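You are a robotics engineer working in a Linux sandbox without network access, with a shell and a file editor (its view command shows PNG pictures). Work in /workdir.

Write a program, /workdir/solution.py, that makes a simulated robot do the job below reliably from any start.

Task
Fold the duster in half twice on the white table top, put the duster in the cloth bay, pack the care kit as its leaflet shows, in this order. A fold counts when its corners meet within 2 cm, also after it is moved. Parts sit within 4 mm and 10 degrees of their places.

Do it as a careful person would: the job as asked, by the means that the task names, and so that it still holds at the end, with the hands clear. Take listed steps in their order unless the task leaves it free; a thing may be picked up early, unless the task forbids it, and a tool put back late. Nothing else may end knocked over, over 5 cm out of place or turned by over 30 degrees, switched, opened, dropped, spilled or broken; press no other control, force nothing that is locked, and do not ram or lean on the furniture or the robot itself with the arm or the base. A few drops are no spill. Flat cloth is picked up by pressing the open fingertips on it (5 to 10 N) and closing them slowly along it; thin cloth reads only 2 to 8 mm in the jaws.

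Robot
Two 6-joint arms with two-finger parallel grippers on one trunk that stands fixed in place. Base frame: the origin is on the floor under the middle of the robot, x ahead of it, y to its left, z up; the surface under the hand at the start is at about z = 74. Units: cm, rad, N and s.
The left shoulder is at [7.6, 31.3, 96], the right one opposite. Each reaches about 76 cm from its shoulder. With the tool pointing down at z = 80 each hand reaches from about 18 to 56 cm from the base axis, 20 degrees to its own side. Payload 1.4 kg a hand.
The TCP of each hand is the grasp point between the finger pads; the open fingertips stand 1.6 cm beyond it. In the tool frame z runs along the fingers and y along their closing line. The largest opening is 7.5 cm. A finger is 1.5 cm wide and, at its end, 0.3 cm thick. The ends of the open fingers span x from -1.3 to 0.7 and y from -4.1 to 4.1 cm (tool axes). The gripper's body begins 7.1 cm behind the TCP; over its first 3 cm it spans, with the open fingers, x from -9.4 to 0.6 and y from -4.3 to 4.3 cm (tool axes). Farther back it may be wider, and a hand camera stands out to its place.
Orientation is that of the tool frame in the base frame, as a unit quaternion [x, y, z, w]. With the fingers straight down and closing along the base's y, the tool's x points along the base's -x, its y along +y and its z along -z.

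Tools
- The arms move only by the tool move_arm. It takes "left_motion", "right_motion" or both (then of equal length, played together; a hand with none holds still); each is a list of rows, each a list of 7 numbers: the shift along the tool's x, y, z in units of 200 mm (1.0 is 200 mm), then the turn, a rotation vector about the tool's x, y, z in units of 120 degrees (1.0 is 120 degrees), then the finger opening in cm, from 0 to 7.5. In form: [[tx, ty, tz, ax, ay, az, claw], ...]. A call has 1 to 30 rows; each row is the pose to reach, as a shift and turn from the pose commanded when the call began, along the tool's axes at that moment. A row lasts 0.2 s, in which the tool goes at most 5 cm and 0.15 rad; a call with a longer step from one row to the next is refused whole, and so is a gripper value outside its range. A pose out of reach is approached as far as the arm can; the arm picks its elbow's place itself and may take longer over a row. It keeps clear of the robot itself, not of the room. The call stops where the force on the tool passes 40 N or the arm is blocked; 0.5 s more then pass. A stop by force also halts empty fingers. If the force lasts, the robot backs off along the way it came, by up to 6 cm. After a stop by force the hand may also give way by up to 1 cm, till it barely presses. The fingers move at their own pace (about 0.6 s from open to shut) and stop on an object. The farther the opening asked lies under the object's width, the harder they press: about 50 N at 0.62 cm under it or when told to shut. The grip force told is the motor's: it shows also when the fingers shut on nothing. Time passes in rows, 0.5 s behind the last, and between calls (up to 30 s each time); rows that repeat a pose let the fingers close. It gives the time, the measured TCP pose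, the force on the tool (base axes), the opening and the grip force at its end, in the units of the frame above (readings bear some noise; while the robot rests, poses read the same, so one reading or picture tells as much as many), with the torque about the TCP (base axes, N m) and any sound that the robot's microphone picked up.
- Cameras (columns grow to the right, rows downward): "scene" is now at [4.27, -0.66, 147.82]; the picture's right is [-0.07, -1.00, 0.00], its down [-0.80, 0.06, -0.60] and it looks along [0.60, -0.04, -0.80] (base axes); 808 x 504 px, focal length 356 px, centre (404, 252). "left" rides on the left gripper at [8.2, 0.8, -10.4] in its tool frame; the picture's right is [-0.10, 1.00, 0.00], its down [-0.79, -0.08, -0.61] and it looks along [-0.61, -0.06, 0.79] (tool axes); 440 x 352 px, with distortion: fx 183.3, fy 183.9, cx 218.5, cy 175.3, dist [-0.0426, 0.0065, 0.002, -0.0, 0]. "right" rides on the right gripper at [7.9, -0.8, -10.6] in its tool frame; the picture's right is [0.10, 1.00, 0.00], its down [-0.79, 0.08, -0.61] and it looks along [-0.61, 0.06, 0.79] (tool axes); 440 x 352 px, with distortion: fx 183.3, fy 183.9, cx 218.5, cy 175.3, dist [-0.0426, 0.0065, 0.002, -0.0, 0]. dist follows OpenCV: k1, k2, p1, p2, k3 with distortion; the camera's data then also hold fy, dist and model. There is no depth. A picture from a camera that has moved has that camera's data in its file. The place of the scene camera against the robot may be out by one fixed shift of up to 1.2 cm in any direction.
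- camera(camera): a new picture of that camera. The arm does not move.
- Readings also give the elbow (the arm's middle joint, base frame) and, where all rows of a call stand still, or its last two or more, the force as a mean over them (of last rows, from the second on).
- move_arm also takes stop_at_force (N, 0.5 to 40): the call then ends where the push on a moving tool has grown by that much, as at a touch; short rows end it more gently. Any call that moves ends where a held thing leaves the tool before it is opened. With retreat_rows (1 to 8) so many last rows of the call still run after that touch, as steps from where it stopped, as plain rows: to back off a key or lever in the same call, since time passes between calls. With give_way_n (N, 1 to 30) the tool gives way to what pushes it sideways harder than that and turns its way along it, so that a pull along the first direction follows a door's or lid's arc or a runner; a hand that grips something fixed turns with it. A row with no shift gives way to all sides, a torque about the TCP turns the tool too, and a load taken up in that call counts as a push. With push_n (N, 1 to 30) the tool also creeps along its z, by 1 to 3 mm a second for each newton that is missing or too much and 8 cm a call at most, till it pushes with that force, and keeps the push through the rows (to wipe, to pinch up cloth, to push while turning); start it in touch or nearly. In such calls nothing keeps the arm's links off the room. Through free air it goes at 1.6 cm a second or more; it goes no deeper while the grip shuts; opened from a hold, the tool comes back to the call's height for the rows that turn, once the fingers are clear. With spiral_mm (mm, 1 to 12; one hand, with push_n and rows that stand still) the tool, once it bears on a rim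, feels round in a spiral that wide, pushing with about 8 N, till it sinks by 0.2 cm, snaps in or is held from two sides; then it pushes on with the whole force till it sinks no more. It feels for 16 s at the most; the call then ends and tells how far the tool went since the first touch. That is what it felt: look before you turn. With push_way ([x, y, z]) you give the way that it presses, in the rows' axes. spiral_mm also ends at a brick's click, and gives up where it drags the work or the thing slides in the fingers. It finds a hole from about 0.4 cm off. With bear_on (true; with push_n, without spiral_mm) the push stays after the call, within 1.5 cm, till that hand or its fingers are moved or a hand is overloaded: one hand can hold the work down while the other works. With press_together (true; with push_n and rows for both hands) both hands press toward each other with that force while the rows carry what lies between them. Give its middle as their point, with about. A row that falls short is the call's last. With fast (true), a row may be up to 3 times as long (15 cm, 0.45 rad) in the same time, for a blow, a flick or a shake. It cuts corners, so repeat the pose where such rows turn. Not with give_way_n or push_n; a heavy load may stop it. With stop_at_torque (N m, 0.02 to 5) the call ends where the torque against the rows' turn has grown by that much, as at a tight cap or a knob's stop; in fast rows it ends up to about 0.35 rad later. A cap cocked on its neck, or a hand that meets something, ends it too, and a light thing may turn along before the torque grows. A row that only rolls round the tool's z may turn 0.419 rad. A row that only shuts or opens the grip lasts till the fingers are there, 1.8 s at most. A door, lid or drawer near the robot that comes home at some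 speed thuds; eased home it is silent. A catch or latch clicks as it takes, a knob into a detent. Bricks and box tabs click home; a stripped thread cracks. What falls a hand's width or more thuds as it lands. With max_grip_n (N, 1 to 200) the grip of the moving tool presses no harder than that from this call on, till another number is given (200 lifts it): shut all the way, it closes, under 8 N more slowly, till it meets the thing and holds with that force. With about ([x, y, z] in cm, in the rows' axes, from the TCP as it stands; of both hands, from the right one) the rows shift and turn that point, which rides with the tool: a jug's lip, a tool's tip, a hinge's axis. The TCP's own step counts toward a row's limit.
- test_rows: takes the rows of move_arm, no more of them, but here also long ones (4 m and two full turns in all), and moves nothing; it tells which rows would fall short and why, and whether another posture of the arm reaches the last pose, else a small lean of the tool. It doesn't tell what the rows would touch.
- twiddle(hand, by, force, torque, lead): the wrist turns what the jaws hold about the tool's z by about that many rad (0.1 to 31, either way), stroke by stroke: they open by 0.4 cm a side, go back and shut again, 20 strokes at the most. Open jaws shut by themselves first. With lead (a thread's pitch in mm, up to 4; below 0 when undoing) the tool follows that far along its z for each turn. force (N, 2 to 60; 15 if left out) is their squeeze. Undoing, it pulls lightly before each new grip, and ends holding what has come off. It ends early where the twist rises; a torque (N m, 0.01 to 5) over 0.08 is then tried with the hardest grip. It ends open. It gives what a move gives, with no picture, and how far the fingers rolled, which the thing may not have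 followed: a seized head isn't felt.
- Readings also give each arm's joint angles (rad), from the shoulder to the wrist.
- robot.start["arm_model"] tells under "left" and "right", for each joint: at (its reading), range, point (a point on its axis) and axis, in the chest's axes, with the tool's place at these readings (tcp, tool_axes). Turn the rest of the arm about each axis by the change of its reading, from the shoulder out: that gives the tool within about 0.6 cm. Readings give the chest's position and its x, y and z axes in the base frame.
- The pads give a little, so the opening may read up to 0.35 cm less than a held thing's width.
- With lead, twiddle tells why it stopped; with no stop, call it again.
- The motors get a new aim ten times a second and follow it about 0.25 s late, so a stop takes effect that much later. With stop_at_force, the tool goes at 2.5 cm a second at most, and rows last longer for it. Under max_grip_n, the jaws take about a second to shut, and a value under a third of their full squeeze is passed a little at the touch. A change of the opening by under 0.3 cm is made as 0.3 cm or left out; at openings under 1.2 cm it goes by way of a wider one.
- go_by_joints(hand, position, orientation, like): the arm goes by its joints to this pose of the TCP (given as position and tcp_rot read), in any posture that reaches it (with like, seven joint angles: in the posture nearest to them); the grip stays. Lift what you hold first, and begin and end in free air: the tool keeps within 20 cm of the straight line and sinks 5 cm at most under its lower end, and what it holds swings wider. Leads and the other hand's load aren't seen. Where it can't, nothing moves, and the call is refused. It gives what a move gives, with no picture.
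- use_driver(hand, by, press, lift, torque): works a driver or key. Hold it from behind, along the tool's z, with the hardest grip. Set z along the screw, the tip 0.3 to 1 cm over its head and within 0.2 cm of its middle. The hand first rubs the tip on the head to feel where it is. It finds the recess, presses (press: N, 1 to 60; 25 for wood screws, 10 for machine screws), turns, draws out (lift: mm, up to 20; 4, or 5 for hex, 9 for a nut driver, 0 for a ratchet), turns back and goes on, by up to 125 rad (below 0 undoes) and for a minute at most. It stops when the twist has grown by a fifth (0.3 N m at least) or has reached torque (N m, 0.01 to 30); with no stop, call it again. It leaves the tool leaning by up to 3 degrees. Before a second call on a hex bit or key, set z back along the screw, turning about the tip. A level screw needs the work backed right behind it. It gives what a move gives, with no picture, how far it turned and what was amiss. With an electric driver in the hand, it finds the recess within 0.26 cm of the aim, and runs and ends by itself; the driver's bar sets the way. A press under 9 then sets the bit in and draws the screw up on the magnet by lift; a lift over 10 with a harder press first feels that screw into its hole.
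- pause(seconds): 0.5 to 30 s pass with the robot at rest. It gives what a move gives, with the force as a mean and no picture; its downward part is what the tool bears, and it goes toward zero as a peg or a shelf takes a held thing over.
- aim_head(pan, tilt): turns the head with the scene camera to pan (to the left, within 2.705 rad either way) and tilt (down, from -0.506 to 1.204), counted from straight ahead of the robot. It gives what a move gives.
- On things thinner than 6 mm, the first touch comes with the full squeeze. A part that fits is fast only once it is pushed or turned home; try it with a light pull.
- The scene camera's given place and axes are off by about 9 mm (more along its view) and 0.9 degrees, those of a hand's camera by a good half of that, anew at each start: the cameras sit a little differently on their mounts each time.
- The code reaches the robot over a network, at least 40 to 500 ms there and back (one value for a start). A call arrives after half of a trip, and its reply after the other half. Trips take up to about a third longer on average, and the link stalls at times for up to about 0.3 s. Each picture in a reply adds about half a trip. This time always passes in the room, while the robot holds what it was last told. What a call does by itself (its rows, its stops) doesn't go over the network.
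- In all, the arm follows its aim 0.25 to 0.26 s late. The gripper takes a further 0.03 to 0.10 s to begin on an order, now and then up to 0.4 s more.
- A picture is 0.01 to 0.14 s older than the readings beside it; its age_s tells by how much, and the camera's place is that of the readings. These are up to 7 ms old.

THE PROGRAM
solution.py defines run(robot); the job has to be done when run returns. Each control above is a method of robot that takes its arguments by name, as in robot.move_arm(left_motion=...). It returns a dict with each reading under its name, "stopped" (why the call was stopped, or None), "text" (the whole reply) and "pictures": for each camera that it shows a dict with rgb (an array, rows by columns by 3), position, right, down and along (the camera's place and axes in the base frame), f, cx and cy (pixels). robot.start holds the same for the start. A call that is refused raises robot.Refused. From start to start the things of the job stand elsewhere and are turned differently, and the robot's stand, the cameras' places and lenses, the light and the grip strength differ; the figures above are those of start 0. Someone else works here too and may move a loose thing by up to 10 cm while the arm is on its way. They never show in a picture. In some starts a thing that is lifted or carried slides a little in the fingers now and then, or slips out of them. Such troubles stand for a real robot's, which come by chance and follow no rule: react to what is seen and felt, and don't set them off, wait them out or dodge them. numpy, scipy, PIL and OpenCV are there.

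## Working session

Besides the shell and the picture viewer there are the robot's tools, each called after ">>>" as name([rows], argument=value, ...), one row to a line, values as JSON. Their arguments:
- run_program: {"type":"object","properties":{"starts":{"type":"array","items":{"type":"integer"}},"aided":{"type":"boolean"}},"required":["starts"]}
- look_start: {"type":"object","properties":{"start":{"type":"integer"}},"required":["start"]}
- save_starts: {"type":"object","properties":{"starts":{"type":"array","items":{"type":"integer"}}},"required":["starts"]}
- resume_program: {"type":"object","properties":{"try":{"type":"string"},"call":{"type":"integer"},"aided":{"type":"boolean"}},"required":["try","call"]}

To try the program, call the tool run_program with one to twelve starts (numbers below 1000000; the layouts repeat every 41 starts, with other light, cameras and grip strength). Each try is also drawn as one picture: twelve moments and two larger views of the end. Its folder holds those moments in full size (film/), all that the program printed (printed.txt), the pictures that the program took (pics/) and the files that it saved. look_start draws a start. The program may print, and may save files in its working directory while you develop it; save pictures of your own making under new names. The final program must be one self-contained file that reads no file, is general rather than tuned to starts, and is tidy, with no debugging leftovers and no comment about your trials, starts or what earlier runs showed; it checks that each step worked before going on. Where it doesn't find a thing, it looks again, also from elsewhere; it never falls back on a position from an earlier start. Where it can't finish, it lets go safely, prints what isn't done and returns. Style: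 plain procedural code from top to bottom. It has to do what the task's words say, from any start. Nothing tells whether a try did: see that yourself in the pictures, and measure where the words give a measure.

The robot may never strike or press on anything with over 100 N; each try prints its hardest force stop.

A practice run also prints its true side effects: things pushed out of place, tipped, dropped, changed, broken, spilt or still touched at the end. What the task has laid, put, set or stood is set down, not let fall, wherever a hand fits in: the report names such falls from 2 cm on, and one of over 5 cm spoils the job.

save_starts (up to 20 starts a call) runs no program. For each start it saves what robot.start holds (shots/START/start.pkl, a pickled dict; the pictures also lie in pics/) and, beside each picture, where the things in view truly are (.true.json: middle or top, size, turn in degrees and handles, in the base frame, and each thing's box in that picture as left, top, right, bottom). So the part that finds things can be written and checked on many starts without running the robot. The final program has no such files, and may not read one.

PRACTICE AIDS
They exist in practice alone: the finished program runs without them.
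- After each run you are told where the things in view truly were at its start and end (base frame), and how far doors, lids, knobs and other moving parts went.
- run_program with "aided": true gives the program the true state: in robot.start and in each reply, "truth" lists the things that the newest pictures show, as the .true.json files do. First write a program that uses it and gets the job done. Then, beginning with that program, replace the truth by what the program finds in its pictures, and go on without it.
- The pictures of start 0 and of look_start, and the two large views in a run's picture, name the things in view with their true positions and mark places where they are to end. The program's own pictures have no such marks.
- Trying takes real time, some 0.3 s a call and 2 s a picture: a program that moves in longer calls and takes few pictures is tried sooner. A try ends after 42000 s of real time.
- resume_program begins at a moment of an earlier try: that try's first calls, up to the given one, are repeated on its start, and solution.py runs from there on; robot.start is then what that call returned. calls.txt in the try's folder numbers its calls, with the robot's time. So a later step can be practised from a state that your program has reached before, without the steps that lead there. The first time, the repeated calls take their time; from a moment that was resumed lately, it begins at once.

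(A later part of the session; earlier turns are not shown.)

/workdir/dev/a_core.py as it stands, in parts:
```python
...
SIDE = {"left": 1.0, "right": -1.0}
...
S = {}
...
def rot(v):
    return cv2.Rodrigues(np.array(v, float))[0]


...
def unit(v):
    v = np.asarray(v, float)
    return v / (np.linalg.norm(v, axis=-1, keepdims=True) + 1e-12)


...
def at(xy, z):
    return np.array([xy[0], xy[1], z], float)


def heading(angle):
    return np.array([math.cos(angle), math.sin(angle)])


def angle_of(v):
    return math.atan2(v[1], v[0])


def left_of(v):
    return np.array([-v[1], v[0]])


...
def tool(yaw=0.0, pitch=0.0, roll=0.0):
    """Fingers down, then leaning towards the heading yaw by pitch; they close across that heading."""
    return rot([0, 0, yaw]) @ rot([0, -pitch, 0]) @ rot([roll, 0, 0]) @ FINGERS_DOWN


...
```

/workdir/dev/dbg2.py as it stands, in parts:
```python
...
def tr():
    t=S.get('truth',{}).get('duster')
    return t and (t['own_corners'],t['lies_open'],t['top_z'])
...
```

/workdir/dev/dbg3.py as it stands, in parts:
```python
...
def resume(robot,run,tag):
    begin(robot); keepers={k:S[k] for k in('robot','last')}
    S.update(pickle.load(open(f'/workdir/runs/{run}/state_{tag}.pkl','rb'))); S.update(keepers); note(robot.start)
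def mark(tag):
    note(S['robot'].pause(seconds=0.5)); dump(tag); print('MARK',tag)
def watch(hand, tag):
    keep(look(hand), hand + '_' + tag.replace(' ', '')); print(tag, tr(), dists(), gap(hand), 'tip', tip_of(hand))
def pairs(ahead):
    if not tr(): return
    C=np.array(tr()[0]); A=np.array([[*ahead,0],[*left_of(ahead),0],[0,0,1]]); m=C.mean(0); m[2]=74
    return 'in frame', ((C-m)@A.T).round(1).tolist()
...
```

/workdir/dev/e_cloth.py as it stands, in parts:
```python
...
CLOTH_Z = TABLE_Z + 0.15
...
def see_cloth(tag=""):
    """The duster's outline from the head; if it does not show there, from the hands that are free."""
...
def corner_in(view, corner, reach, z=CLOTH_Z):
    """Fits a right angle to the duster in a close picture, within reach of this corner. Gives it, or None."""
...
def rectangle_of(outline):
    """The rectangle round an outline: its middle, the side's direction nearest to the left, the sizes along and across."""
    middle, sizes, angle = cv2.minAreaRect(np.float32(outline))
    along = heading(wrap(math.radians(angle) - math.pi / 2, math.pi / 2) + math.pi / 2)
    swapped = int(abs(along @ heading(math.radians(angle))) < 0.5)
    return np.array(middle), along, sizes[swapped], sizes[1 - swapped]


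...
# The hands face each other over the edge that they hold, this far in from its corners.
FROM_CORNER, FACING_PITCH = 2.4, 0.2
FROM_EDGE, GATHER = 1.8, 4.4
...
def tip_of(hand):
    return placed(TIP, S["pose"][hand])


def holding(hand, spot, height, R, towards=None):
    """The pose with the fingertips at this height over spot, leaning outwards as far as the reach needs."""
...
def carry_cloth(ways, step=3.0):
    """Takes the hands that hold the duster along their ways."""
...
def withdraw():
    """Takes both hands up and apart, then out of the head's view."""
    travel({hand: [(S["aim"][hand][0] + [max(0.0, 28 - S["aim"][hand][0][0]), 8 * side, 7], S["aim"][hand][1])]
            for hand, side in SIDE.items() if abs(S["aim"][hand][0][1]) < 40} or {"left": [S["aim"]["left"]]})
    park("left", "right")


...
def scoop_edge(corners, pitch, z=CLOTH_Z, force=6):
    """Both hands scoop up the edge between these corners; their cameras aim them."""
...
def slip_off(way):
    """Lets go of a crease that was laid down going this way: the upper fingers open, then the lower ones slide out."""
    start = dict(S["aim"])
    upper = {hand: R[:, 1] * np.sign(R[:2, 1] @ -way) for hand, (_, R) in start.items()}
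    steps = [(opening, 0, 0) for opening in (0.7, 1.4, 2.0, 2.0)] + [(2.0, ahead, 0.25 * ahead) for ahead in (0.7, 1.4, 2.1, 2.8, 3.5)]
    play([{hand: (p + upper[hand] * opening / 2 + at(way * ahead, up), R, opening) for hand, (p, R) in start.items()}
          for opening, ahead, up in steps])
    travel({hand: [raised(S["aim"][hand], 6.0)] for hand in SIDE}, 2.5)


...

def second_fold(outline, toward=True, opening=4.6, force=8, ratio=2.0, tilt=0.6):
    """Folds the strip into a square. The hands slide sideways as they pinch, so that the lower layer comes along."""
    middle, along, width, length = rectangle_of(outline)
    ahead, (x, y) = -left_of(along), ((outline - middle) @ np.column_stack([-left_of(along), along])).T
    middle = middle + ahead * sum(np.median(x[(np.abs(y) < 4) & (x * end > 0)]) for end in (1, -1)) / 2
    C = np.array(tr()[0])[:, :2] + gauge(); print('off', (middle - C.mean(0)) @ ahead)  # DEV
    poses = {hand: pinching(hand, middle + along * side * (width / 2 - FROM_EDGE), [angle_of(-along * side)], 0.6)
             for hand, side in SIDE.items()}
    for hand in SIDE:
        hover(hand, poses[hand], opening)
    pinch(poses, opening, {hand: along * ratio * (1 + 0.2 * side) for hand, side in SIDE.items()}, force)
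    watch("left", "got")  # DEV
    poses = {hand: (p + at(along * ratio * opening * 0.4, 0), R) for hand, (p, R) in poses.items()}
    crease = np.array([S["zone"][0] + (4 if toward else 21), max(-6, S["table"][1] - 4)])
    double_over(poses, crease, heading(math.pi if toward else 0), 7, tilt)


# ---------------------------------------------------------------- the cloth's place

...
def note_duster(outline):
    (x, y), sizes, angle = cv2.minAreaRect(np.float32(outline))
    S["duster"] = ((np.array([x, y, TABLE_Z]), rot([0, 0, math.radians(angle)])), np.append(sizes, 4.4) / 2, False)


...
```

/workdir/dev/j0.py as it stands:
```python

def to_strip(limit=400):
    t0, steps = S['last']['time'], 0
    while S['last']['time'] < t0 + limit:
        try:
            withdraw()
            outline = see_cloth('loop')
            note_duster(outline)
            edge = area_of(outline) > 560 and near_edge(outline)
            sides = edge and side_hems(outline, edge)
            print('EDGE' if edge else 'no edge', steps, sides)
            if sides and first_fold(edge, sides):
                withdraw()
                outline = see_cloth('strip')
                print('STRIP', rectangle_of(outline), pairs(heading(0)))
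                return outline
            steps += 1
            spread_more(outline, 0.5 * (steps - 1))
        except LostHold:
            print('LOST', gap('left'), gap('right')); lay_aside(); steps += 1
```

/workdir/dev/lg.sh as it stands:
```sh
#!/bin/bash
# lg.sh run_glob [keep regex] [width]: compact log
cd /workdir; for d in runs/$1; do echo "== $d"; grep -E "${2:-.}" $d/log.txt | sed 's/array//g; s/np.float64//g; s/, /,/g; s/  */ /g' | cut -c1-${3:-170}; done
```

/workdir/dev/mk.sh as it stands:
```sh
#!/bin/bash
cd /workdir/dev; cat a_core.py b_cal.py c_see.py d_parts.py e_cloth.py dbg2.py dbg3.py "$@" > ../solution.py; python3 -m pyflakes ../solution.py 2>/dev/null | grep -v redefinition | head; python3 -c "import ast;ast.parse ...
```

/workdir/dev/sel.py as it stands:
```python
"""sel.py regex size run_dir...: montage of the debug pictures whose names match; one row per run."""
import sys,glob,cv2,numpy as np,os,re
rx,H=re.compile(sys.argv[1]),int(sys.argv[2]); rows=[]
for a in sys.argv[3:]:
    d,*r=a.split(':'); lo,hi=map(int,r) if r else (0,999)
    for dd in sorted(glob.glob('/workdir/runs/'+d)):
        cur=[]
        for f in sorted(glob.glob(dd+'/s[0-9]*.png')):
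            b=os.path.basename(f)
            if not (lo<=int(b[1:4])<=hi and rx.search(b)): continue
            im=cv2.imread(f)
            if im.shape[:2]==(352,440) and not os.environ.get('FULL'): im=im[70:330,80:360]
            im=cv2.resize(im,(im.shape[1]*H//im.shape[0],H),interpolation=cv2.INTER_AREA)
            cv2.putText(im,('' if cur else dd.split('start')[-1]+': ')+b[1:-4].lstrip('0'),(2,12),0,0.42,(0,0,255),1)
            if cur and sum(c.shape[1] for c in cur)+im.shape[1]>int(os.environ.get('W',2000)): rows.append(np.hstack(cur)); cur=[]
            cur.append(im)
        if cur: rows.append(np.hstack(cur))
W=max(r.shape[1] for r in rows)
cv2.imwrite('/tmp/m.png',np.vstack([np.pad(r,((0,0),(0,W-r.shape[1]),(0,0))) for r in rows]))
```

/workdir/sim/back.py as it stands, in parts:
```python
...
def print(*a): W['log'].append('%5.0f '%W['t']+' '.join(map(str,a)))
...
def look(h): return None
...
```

```bash
cd /workdir; for r in 061 062 063; do dev/lg.sh "$r*" 'VARI|pinch|got|span|hang|QUARTER|PLAY|down \(' 200 | uniq -w 40; done; W=2000 python3 dev/sel.py 'left|right_hang|right_down|quarter' 220 '06[1-3]*'
```

```text
== runs/061_start11
 510.4 VARIANT (False,4.6,8,2.0,0.6)
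 538.7 pinch left [40.4 -1.78] down [ 0.09 -0.13 0.01] got [ 1.41 2.8 -0.04] gap 0.21 (2,([-14.5, -1.2]))
 538.7 pinch right [ 39.07 -13.1 ] down [0.18 0. 0.18] got [1.08 3.36 0.19] gap 0.27 (3,([-13.2, 9.8]))
 538.7 got ([[56.5,-2.6,74.4],[54.3,0.8,74.7],[29.2,4.8,74.6],[29.3,4.3,74.1]],0.46,77.7) [4.1,25.4,0.7,28.1,28.3,25.3] 0.21 tip [40.45 2.49 75.25]
 541.5 span 11.39 11.58 [[-0.3,-1.0,0.2],[-0.1,1.4,-0.4]]
 542.4 span 12.09 11.68 [[0.1,-1.6,-0.4],[-1.1,1.8,-0.9]]
 543.4 span 12.79 11.77 [[1.3,-2.4,0.1],[1.9,2.2,0.3]]
 543.4 hang ([[45.5,-1.7,74.1],[44.1,2.5,76.0],[40.3,3.4,76.0],[39.9,-1.5,74.1]],0.1,90.4) [4.8,3.9,5.3,5.6,7.5,6.1] 0.21 tip [40.98 2.05 88.97]
 543.4 hang ([[45.5,-1.6,74.1],[44.2,2.5,76.0],[40.3,3.4,76.0],[39.9,-1.5,74.1]],0.1,90.4) [4.7,4.0,5.3,5.6,7.5,6.2] 0.27 tip [39.55 -9.63 89.34]
 552.4 down ([[31.2,-4.1,74.1],[34.0,0.7,74.1],[33.9,1.6,74.2],[31.0,-4.3,74.1]],0.28,76.7) [5.6,0.9,6.6,0.3,6.3,5.8] 0.21 tip [46.08 0.07 75.46]
 566.0 QUARTER (([39.02,-6.99]),([0.01,1. ]),16.881649017333984,17.815217971801758) ('in frame',[[-1.5,-2.5,0.1],[1.6,2.2,0.1],[1.5,3.0,0.2],[-1.7,-2.8,0.1]])
== runs/062_start11
 510.4 VARIANT (True,4.6,6,2.0,0.5)
 537.5 pinch left [40.4 -1.78] down [0.03 0.14 0.09] got [1.27 3.34 0.03] gap 0.21 (2,([-14.3, -1.4]))
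 537.5 pinch right [ 39.07 -13.1 ] down [ 0.06 -0.15 0.22] got [0.99 3.29 0.21] gap 0.18 (3,([-13.1, 9.8]))
 537.5 got ([[57.0,-2.2,74.5],[53.9,1.8,74.7],[29.7,5.3,74.8],[28.7,4.2,74.1]],0.47,78.3) [5.1,24.5,1.6,29.0,28.3,25.3] 0.21 tip [40.22 2.66 75.88]
 540.2 span 11.39 11.67 [[0.4,-1.0,-0.5],[-1.1,0.0,-1.4]]
 541.2 span 12.09 11.79 [[-1.9,-0.7,-0.9],[0.3,1.2,-0.6]]
 542.1 span 12.79 11.90 [[-2.1,-1.8,0.2],[0.5,3.6,-0.4]]
 542.1 hang ([[48.3,-9.8,74.5],[44.6,2.0,76.1],[40.2,3.1,76.0],[34.4,-7.2,74.1]],0.17,90.6) [12.5,4.5,12.0,14.1,15.3,13.9] 0.21 tip [41.07 2.13 89.05]
 551.1 down ([[48.3,-11.0,74.4],[43.6,-0.2,74.8],[43.6,0.2,74.1],[37.8,-11.8,74.0]],0.29,78.9) [11.8,0.8,13.3,10.5,12.1,13.0] 0.21 tip [29.53 -0.08 75.66]
 564.9 QUARTER (([37.23,-8.63]),([0.02,1. ]),18.22896385192871,19.335054397583008) ('in frame',[[5.1,-5.1,0.4],[0.2,5.4,0.7],[0.2,5.9,0.1],[-5.4,-6.2,0.0]])
== runs/063_start11
 510.4 VARIANT (False,5.4,6,1.6,0.7)
 537.7 pinch left [40.4 -1.78] down [0.02 0.09 0.05] got [1.12 2.84 0.05] gap 0.24 (2,([-14.3, -1.3]))
 537.7 pinch right [ 39.07 -13.1 ] down [ 0.1 -0.16 0.2 ] got [0.97 3.19 0.21] gap 0.36 (3,([-13. , 10.1]))
 537.7 got ([[55.6,-1.4,74.4],[53.9,0.9,74.2],[32.4,6.6,74.1],[29.5,3.7,74.1]],0.44,78.0) [2.9,22.2,4.1,26.6,24.5,24.6] 0.24 tip [40.25 2.57 75.54]
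 540.5 span 11.39 11.87 [[-0.9,-1.0,-0.9],[0.3,0.9,-0.8]]
 541.5 span 12.09 12.01 [[0.8,-1.6,-0.1],[0.4,2.5,-0.2]]
 542.4 span 12.79 12.05 [[0.4,-2.9,0.2],[-0.1,2.2,-0.8]]
 542.4 hang ([[44.6,-1.8,74.1],[44.4,2.1,76.2],[41.5,4.8,77.8],[39.6,-1.6,74.1]],0.1,90.5) [4.4,4.3,7.6,5.0,8.2,6.4] 0.24 tip [41.11 1.91 89.2 ]
 542.4 hang ([[44.6,-1.8,74.1],[44.4,2.2,76.2],[41.4,4.8,77.8],[39.6,-1.6,74.1]],0.1,90.5) [4.5,4.3,7.6,5.0,8.2,6.5] 0.36 tip [ 39.51 -10.04 89.34]
 551.3 down ([[30.4,-5.0,74.1],[34.2,1.0,74.1],[36.2,3.8,74.2],[30.5,-5.0,74.2]],0.3,76.8) [7.1,3.4,10.5,0.1,10.5,7.0] 0.24 tip [46.21 0.18 75.69]
 565.1 QUARTER (([38.75,-6.09]),([-0.02, 1. ]),18.5255069732666,18.221084594726562) ('in frame',[[-2.6,-3.5,0.1],[1.5,2.3,0.1],[3.5,4.7,0.4],[-2.5,-3.5,0.2]])
```

View /tmp/m.png

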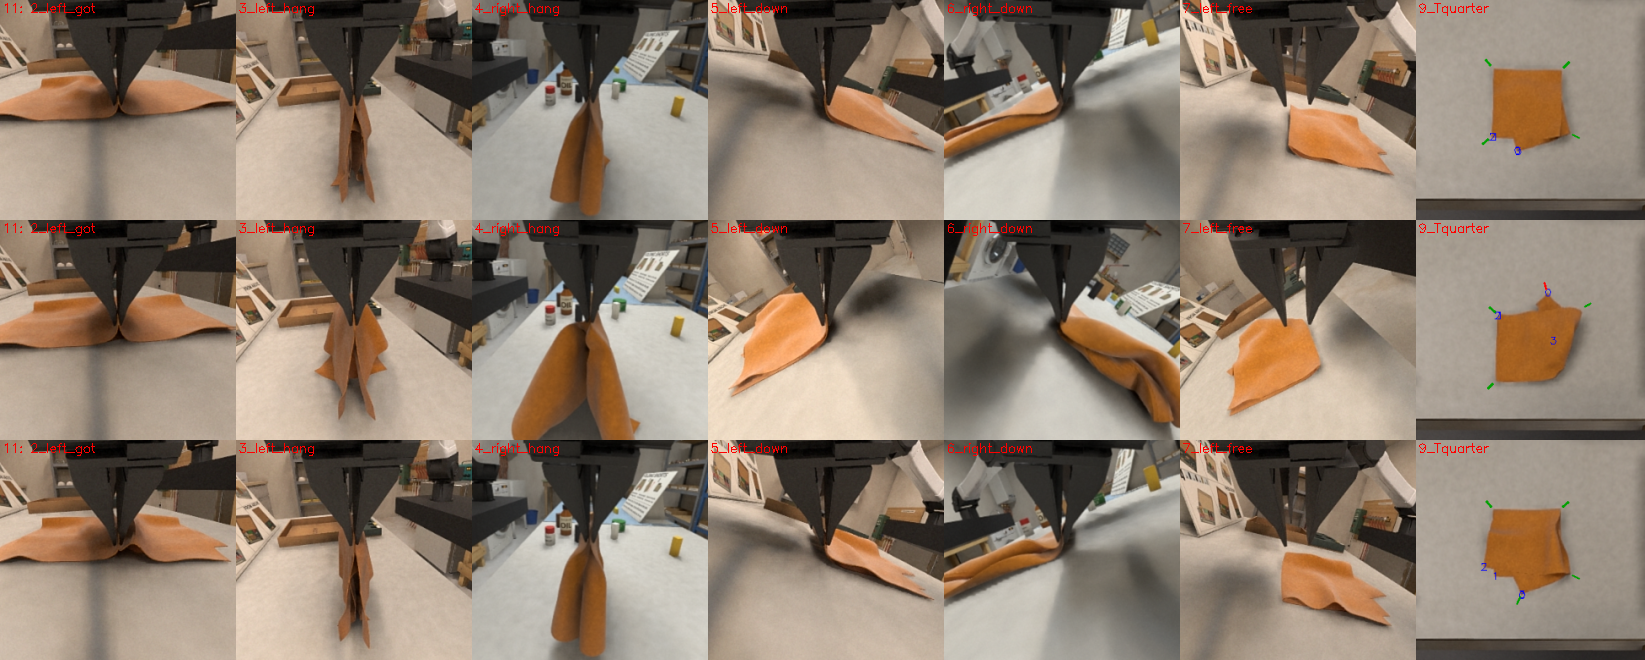

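```bash
cd /workdir
python3 - <<'E'
s=open('dev/e_cloth.py').read()
a=s.index('def second_fold('); b=s.index("# ---------------------------------------------------------------- the cloth's place")
s=s[:a]+'''def second_fold(outline, tilt=0.65, held=3.8, low=1.2):
    """Folds the strip into a square: scoops up its near end, draws it into reach and lays that end on the far one."""
    middle, along, width, length = rectangle_of(outline)
    ahead = -left_of(along)
    near = {hand: {"tip": middle + (side * width * along - length * ahead) / 2, "inward": unit(ahead - side * along)}
            for hand, side in SIDE.items()}
    scoop_edge(near, 0.62, CLOTH_Z + 0.2)
    for hand in SIDE: watch(hand, "got")  # DEV
    grips = {hand: S["aim"][hand][1] for hand in SIDE}
    span = width - 2 * FROM_CORNER - 0.2

    def ways(end, stations):
        return {hand: [holding(hand, end + side * span / 2 * along - (held + rest) * ahead, height,
                               rot(at(along * lean, 0)) @ tool(angle_of(-side * along), 0.62), ahead)
                       for rest, height, lean in stations] for hand, side in SIDE.items()}

    end = middle + ahead * (max(42.0, S["zone"][0] + 10) - middle[0]) / ahead[0]
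    start = (end - held * ahead - (tip_of("left") + tip_of("right"))[:2] / 2) @ ahead
    carry_cloth(ways(end, [(start + 1, 4, 0), (12.5, 9, 0), (12, 11, 0), (9, 9.2, 0), (6, 6.3, 0.3 * tilt)]), 1.5)
    far = {hand: corner_in(look(hand), {"tip": end + side * width / 2 * along, "inward": unit(-ahead - side * along)}, 3.5,
                           CLOTH_Z + 0.2) for hand, side in SIDE.items()}
    print("far", far, tr())  # DEV
    along = unit(along + unit(far["left"]["tip"] - far["right"]["tip"]))
    ahead, end = -left_of(along), (far["left"]["tip"] + far["right"]["tip"]) / 2
    carry_cloth(ways(end, [(2.5, 3.2, tilt), (0.8, 1.8, tilt), (0, low, tilt), (0, low, tilt)]), 1.2)
    for hand in SIDE: watch(hand, "down"); print(S["pose"][hand][1][:, 2])  # DEV
    slip_off(ahead)
    for hand in SIDE: watch(hand, "free")  # DEV


'''+s[b:]
s=s.replace("[(2.0, ahead, 0.25 * ahead) for ahead in (0.7, 1.4, 2.1, 2.8, 3.5)]","[(2.0, ahead, 0.0) for ahead in np.arange(0.7, 5.0, 0.7)]")
s=s.replace("FROM_CORNER, FACING_PITCH = 2.4, 0.2","FROM_CORNER, FACING_PITCH = 2.1, 0.2")
open('dev/e_cloth.py','w').write(s)
E
cat > dev/j4.py <<'E'

def run(robot):
    resume(robot, '053_start11', 'strip')
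    args = [(0.7, 3.8, 1.2)][0]; print('VARIANT', args)
    outline = see_cloth('strip'); note_duster(outline)
    second_fold(outline, *args)
    withdraw()
    outline = see_cloth('quarter'); print('QUARTER', rectangle_of(outline), pairs(heading(0)))
    mark('quarter')
E
rm -rf /tmp/variant/*; dev/mk.sh j0.py j4.py
```

```text
(no output)
```

>>> resume_program(try="053_start11", call=340, aided=true)

```text
start 11: the program crashed; ended at 529 s after 16 calls; force stops 0; side effects: none; picture: runs/064_start11/film.png
truly, at the start (base frame, cm): duster middle [52.4, -10.5, 76.5], its own corners [[47.9, -13.5, 74.1], [56.0, -19.0, 74.1], [47.2, -16.3, 78.2], [48.5, 1.3, 74.1]], 22% lying open; white table top top [56.0, -12.0, 74.0], turned -90.0 degrees; cloth bay top [49.5, -44.5, 74.4], turned -90.0 degrees; worktop oil bottle middle [30.3, 18.4, 79.6], turned 161.0 degrees; green beeswax tin middle [56.3, 16.6, 76.3], turned 119.0 degrees; touch up pot middle [37.6, 0.8, 76.9], turned 123.0 degrees; cork block middle [27.1, 9.8, 77.7], turned 121.0 degrees; brown filler stick middle [44.5, 14.9, 77.0], turned -80.0 degrees; white filler stick middle [51.9, 28.7, 77.0], turned 129.0 degrees; black filler stick middle [38.8, 24.9, 77.0], turned -58.0 degrees; yellow filler stick middle [68.0, 16.4, 77.0], turned -164.0 degrees; care kit caddy middle [43.1, -44.5, 75.7], turned -90.0 degrees; folded shorts middle [41.0, 68.8, 76.4], turned -89.0 degrees; folded shorts middle [40.4, 67.9, 74.8], turned -91.0 degrees
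truly, at the end (base frame, cm): duster middle [41.0, -7.2, 74.2], its own corners [[56.6, -2.5, 74.4], [56.1, -2.0, 74.4], [27.2, 1.4, 75.2], [27.1, 0.7, 74.1]], 52% lying open; white table top top [56.0, -12.0, 74.0], turned -90.0 degrees; cloth bay top [49.5, -44.5, 74.4], turned -90.0 degrees; worktop oil bottle middle [33.9, 32.2, 79.6], turned -168.0 degrees; green beeswax tin middle [55.3, 38.3, 76.3], turned 143.0 degrees; touch up pot middle [30.0, 22.2, 76.9], turned 148.0 degrees; cork block middle [43.9, 38.2, 77.7], turned -167.0 degrees; brown filler stick middle [29.9, 40.3, 77.0], turned -65.0 degrees; white filler stick middle [51.9, 28.7, 77.0], turned 129.0 degrees; black filler stick middle [38.8, 24.9, 77.0], turned -58.0 degrees; yellow filler stick middle [68.0, 16.4, 77.0], turned -164.0 degrees; care kit caddy middle [43.1, -44.5, 75.7], turned -90.0 degrees
Traceback (most recent call last):
  File "solution.py", line 2233, in run
    second_fold(outline, *args)
    ~~~~~~~~~~~^^^^^^^^^^^^^^^^
  File "solution.py", line 2065, in second_fold
    scoop_edge(near, 0.62, CLOTH_Z + 0.2)
    ~~~~~~~~~~^^^^^^^^^^^^^^^^^^^^^^^^^^^
  File "solution.py", line 1956, in scoop_edge
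    raise LostHold
<run_path>.LostHold
```

```bash
cd /workdir; for r in 064; do dev/lg.sh "$r*" . 260 | uniq -w 40; done; W=1900 python3 dev/sel.py . 260 '064*'
```

```text
== runs/064_start11
 510.4 VARIANT (0.7,3.8,1.2)
 510.4 top 1 strip ([[56.6,-2.5,74.4],[56.1,-2.0,74.4],[27.2,1.4,75.2],[27.1,0.7,74.1]],0.52,75.5) area 429 [0.7,29.1,1.3,29.7,29.7,29.1]
 528.0 corner left 0.55 [25.76 1.76] [0. 0.] 0.00 (2,([ 0.2,-0.5]))
 528.0 corner right 0.55 [ 24. -13.13] [0. 0.] 0.00 (3,([ 1.9,13.7]))
```

View /tmp/m.png

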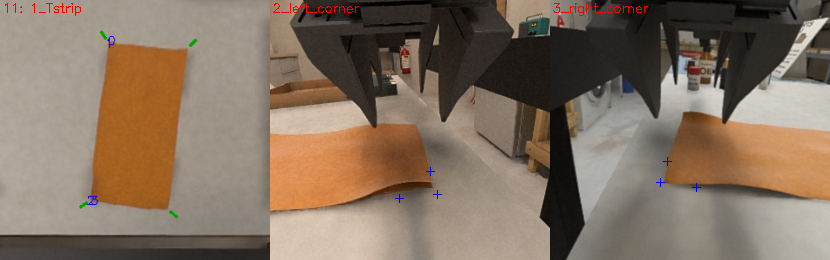

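```bash
cd /workdir; cat dev/p8.py; ls runs/064_start11/pics | tail -8; sed -n '/^def look/,/^def /p;/^def leaving_out/,/^def /p;/^def prepared/,/^def /p' dev/c_see.py; grep -n "^def " dev/c_see.py dev/d_parts.py dev/b_cal.py
```

```text
import os; os.chdir('/workdir/dev')
for f in('a_core','b_cal','c_see','d_parts'): exec(open(f+'.py').read())
import pickle,glob,json,sys
np.set_printoptions(suppress=True,precision=2,linewidth=200)
TN={'pot':'touch up pot','tin':'green beeswax tin','bottle':'worktop oil bottle','cork':'cork block',**{c:c+' filler stick' for c in ("black", "brown", "yellow", "white")}}
accepted=lambda *a:True
def load(run,tag='survey'):
    S.update(pickle.load(open(f'/workdir/runs/{run}/state_{tag}.pkl','rb')))
def pic(run,n,g=7.5):
    f=glob.glob(f'/workdir/runs/{run}/pics/{n:03d}_*.png')[0]; name=f[:-4].split('_')[-1]
    j=json.load(open(f[:-3]+'json')); j['rgb']=cv2.imread(f)[:,:,::-1].copy()
    return studied(calibrated(dict(camera_of(j),name=name,gap=g)))
387_scene.json
387_scene.png
401_left.json
401_left.png
402_right.json
402_right.png
def look(name):
    return studied(picture(name))


def likeness(view, colour):
dev/c_see.py:18:def shape_of(size, is_round, edges, skin):
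dev/c_see.py:24:def box_shape(size, colour):
dev/c_see.py:37:def round_shape(sections):
dev/c_see.py:74:def level_edges(x, y, half_x, half_y, z, spacing, sides=(0, 1, 2, 3)):
dev/c_see.py:86:def caddy_shape():
dev/c_see.py:109:def finger_points(opening, side):
dev/c_see.py:116:def studied(cam):
dev/c_see.py:144:def look(name):
dev/c_see.py:148:def likeness(view, colour):
dev/c_see.py:156:def edges_seen(shape, view, places, R):
dev/c_see.py:168:def support(shape, views, places, R, shaded=False):
dev/c_see.py:189:def nearest_edges(view, pixels, normals, reach):
dev/c_see.py:202:def fit_pose(shape, views, pose, spread, reaches=(5, 3, 2, 1.5)):
dev/c_see.py:224:def grid(low, high, step):
dev/c_see.py:228:def best_pose(shape, views, spots, z, turns, shaded=False):
dev/c_see.py:241:def upper_part(shape, low):
dev/c_see.py:246:def stances(name, fallen):
dev/c_see.py:258:def colour_votes(colour, views, spots, heights):
dev/c_see.py:276:def find_part(name, views, spots, level, fallen):
dev/c_see.py:292:def find_caddy(views):
dev/d_parts.py:8:def find_table(view):
dev/d_parts.py:14:def block(low, high):
dev/d_parts.py:20:def obstacles(without=()):
dev/d_parts.py:34:def distances(points, thing):
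dev/d_parts.py:43:def clearance(points, things):
dev/d_parts.py:47:def hand_points(opening):
dev/d_parts.py:56:def placed(points, pose):
dev/d_parts.py:60:def table_spots(step, border):
dev/d_parts.py:65:def is_upright(pose):
dev/d_parts.py:69:def search_part(name, views, near=None, stands=False):
dev/d_parts.py:92:def overviews(spot, hand=None):
dev/d_parts.py:107:def locate(name):
dev/d_parts.py:129:def check_parts():
dev/d_parts.py:148:def grasp_of(name, pitch, crosswise):
dev/d_parts.py:157:def variants(name, pose):
dev/d_parts.py:164:def tool_on(pose, grasp):
dev/d_parts.py:170:def behind_plate(held_at, point):
dev/d_parts.py:177:def easiest(hand, options, grasp, opening, things, limit=math.inf):
dev/d_parts.py:199:def plan_move(hand, name, goals, pitches, without=()):
dev/d_parts.py:217:def standing_places(name, hand, wanted, allowed):
dev/d_parts.py:232:def go_over(hand, goal, load=None):
dev/d_parts.py:248:def settle(hand, goal, step=2.0):
dev/d_parts.py:257:def closer_look(name, view, pose, radius):
dev/d_parts.py:270:def take(plan):
dev/d_parts.py:299:def centred(name, held):
dev/d_parts.py:306:def holds(plan):
dev/d_parts.py:310:def let_go_of(plan, by=1.6):
dev/d_parts.py:317:def in_hand(plan, view, held):
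dev/d_parts.py:333:def carry(plan, held, goal):
dev/d_parts.py:347:def stand(plan, held):
dev/d_parts.py:360:def shift_part(hand, name, wanted, allowed):
dev/d_parts.py:390:def pocket_pose(name):
dev/d_parts.py:396:def pocket_goals(name):
dev/d_parts.py:402:def pockets_in_reach(shift):
dev/d_parts.py:418:def locate_caddy():
dev/d_parts.py:433:def push_caddy(wall, towards, yaw, pitch, distance):
dev/d_parts.py:449:def slide_caddy_sideways(y):
dev/d_parts.py:457:def bring_pockets_in_reach():
dev/d_parts.py:467:def read_labels(views):
dev/d_parts.py:478:def leaving_out(view, clouds):
dev/d_parts.py:488:def above_foam(name):
dev/d_parts.py:492:def packed_clouds():
dev/d_parts.py:496:def unhidden(view, point):
dev/d_parts.py:502:def caddy_from(view):
dev/d_parts.py:510:def height_in_pocket(name, view):
dev/d_parts.py:529:def entry_way(name, goal, lean):
dev/d_parts.py:538:def leans_for(plan, held, goal):
dev/d_parts.py:550:def line_up(plan, held, seat, lean):
dev/d_parts.py:571:def insert(plan, held):
dev/d_parts.py:599:def put_back(plan, held):
dev/d_parts.py:610:def handy(spots):
dev/d_parts.py:615:def pack(name):
dev/d_parts.py:651:def survey_things(views):
dev/b_cal.py:13:def gripper_silhouette(views):
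dev/b_cal.py:28:def features(cam, hidden):
dev/b_cal.py:41:def matching_rays(a, b, pose_a, pose_b, slack):
dev/b_cal.py:54:def arm_fix(hand, change, lean):
dev/b_cal.py:61:def fit_calibration(views):
dev/b_cal.py:113:def fit_mount(hand, views, tools):
dev/b_cal.py:125:def calibrate():
dev/b_cal.py:149:def begin(robot):
```

```bash
cd /workdir; ls dev; wc -l dev/*.py; cat dev/mk.sh; cat dev/p8.py; cat dev/j4.py; cat dev/j0.py
```

```text
a_core.py
b_cal.py
c_see.py
cl0.py
cl1.py
cl2.py
core0.py
core1.py
crop.py
d_parts.py
dbg0.py
dbg1.py
dbg2.py
dbg3.py
dz.py
e1.py
e10.py
e11.py
e2.py
e3.py
e4.py
e5.py
e6.py
e7.py
e8.py
e9.py
e_cloth.py
e_cloth_old.py
e_cloth_v2.py
e_cloth_v3.py
f1.py
f2.py
g0.py
g1.py
g2.py
g3.py
g4.py
g5.py
h0.py
h1.py
h2.py
h3.py
h4.py
i0.py
j0.py
j1.py
j2.py
j3.py
j4.py
k1.py
k10.py
k11.py
k12.py
k2.py
k3.py
k4.py
k5.py
k6.py
k7.py
k8.py
k9.py
last.sh
lg.sh
m16.py
mk.sh
mm.py
multi.py
p1.py
p2.py
p3.py
p4.py
p5.py
p6.py
p7.py
p8.py
sel.py
show.py
sum.sh
t2.py
t3.py
t4.py
t5.py
t6.py
t7.py
t8.py
t9.py
t_ik.py
tops.py
vis0.py
zoom.py
   394 dev/a_core.py
   155 dev/b_cal.py
   304 dev/c_see.py
    37 dev/cl0.py
   193 dev/cl1.py
   151 dev/cl2.py
   152 dev/core0.py
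   268 dev/core1.py
    11 dev/crop.py
   665 dev/d_parts.py
    32 dev/dbg0.py
    39 dev/dbg1.py
    44 dev/dbg2.py
    45 dev/dbg3.py
     7 dev/dz.py
    37 dev/e1.py
    18 dev/e10.py
    18 dev/e11.py
    14 dev/e2.py
     8 dev/e3.py
     7 dev/e4.py
    27 dev/e5.py
    21 dev/e6.py
    31 dev/e7.py
    18 dev/e8.py
    29 dev/e9.py
   600 dev/e_cloth.py
   317 dev/e_cloth_old.py
   512 dev/e_cloth_v2.py
   431 dev/e_cloth_v3.py
    48 dev/f1.py
    57 dev/f2.py
     9 dev/g0.py
    31 dev/g1.py
    23 dev/g2.py
    19 dev/g3.py
     7 dev/g4.py
    45 dev/g5.py
   133 dev/h0.py
    12 dev/h1.py
     8 dev/h2.py
     6 dev/h3.py
     5 dev/h4.py
    65 dev/i0.py
    20 dev/j0.py
     5 dev/j1.py
    42 dev/j2.py
    17 dev/j3.py
     9 dev/j4.py
    29 dev/k1.py
    16 dev/k10.py
    26 dev/k11.py
    23 dev/k12.py
    75 dev/k2.py
    17 dev/k3.py
    15 dev/k4.py
    30 dev/k5.py
    36 dev/k6.py
    43 dev/k7.py
    30 dev/k8.py
    49 dev/k9.py
    11 dev/m16.py
    16 dev/mm.py
    15 dev/multi.py
    20 dev/p1.py
    44 dev/p2.py
    19 dev/p3.py
     9 dev/p4.py
    12 dev/p5.py
    20 dev/p6.py
    28 dev/p7.py
    12 dev/p8.py
    19 dev/sel.py
    19 dev/show.py
    19 dev/t2.py
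    70 dev/t3.py
    39 dev/t4.py
    20 dev/t5.py
    42 dev/t6.py
    23 dev/t7.py
    20 dev/t8.py
    13 dev/t9.py
     5 dev/t_ik.py
    21 dev/tops.py
    37 dev/vis0.py
     9 dev/zoom.py
  6097 total
#!/bin/bash
cd /workdir/dev; cat a_core.py b_cal.py c_see.py d_parts.py e_cloth.py dbg2.py dbg3.py "$@" > ../solution.py; python3 -m pyflakes ../solution.py 2>/dev/null | grep -v redefinition | head; python3 -c "import ast;ast.parse(open('../solution.py').read())"
import os; os.chdir('/workdir/dev')
for f in('a_core','b_cal','c_see','d_parts'): exec(open(f+'.py').read())
import pickle,glob,json,sys
np.set_printoptions(suppress=True,precision=2,linewidth=200)
TN={'pot':'touch up pot','tin':'green beeswax tin','bottle':'worktop oil bottle','cork':'cork block',**{c:c+' filler stick' for c in ("black", "brown", "yellow", "white")}}
accepted=lambda *a:True
def load(run,tag='survey'):
    S.update(pickle.load(open(f'/workdir/runs/{run}/state_{tag}.pkl','rb')))
def pic(run,n,g=7.5):
    f=glob.glob(f'/workdir/runs/{run}/pics/{n:03d}_*.png')[0]; name=f[:-4].split('_')[-1]
    j=json.load(open(f[:-3]+'json')); j['rgb']=cv2.imread(f)[:,:,::-1].copy()
    return studied(calibrated(dict(camera_of(j),name=name,gap=g)))

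def run(robot):
    resume(robot, '053_start11', 'strip')
    args = [(0.7, 3.8, 1.2)][0]; print('VARIANT', args)
    outline = see_cloth('strip'); note_duster(outline)
    second_fold(outline, *args)
    withdraw()
    outline = see_cloth('quarter'); print('QUARTER', rectangle_of(outline), pairs(heading(0)))
    mark('quarter')

def to_strip(limit=400):
    t0, steps = S['last']['time'], 0
    while S['last']['time'] < t0 + limit:
        try:
            withdraw()
            outline = see_cloth('loop')
            note_duster(outline)
            edge = area_of(outline) > 560 and near_edge(outline)
            sides = edge and side_hems(outline, edge)
            print('EDGE' if edge else 'no edge', steps, sides)
            if sides and first_fold(edge, sides):
                withdraw()
                outline = see_cloth('strip')
                print('STRIP', rectangle_of(outline), pairs(heading(0)))
                return outline
            steps += 1
            spread_more(outline, 0.5 * (steps - 1))
        except LostHold:
            print('LOST', gap('left'), gap('right')); lay_aside(); steps += 1
```

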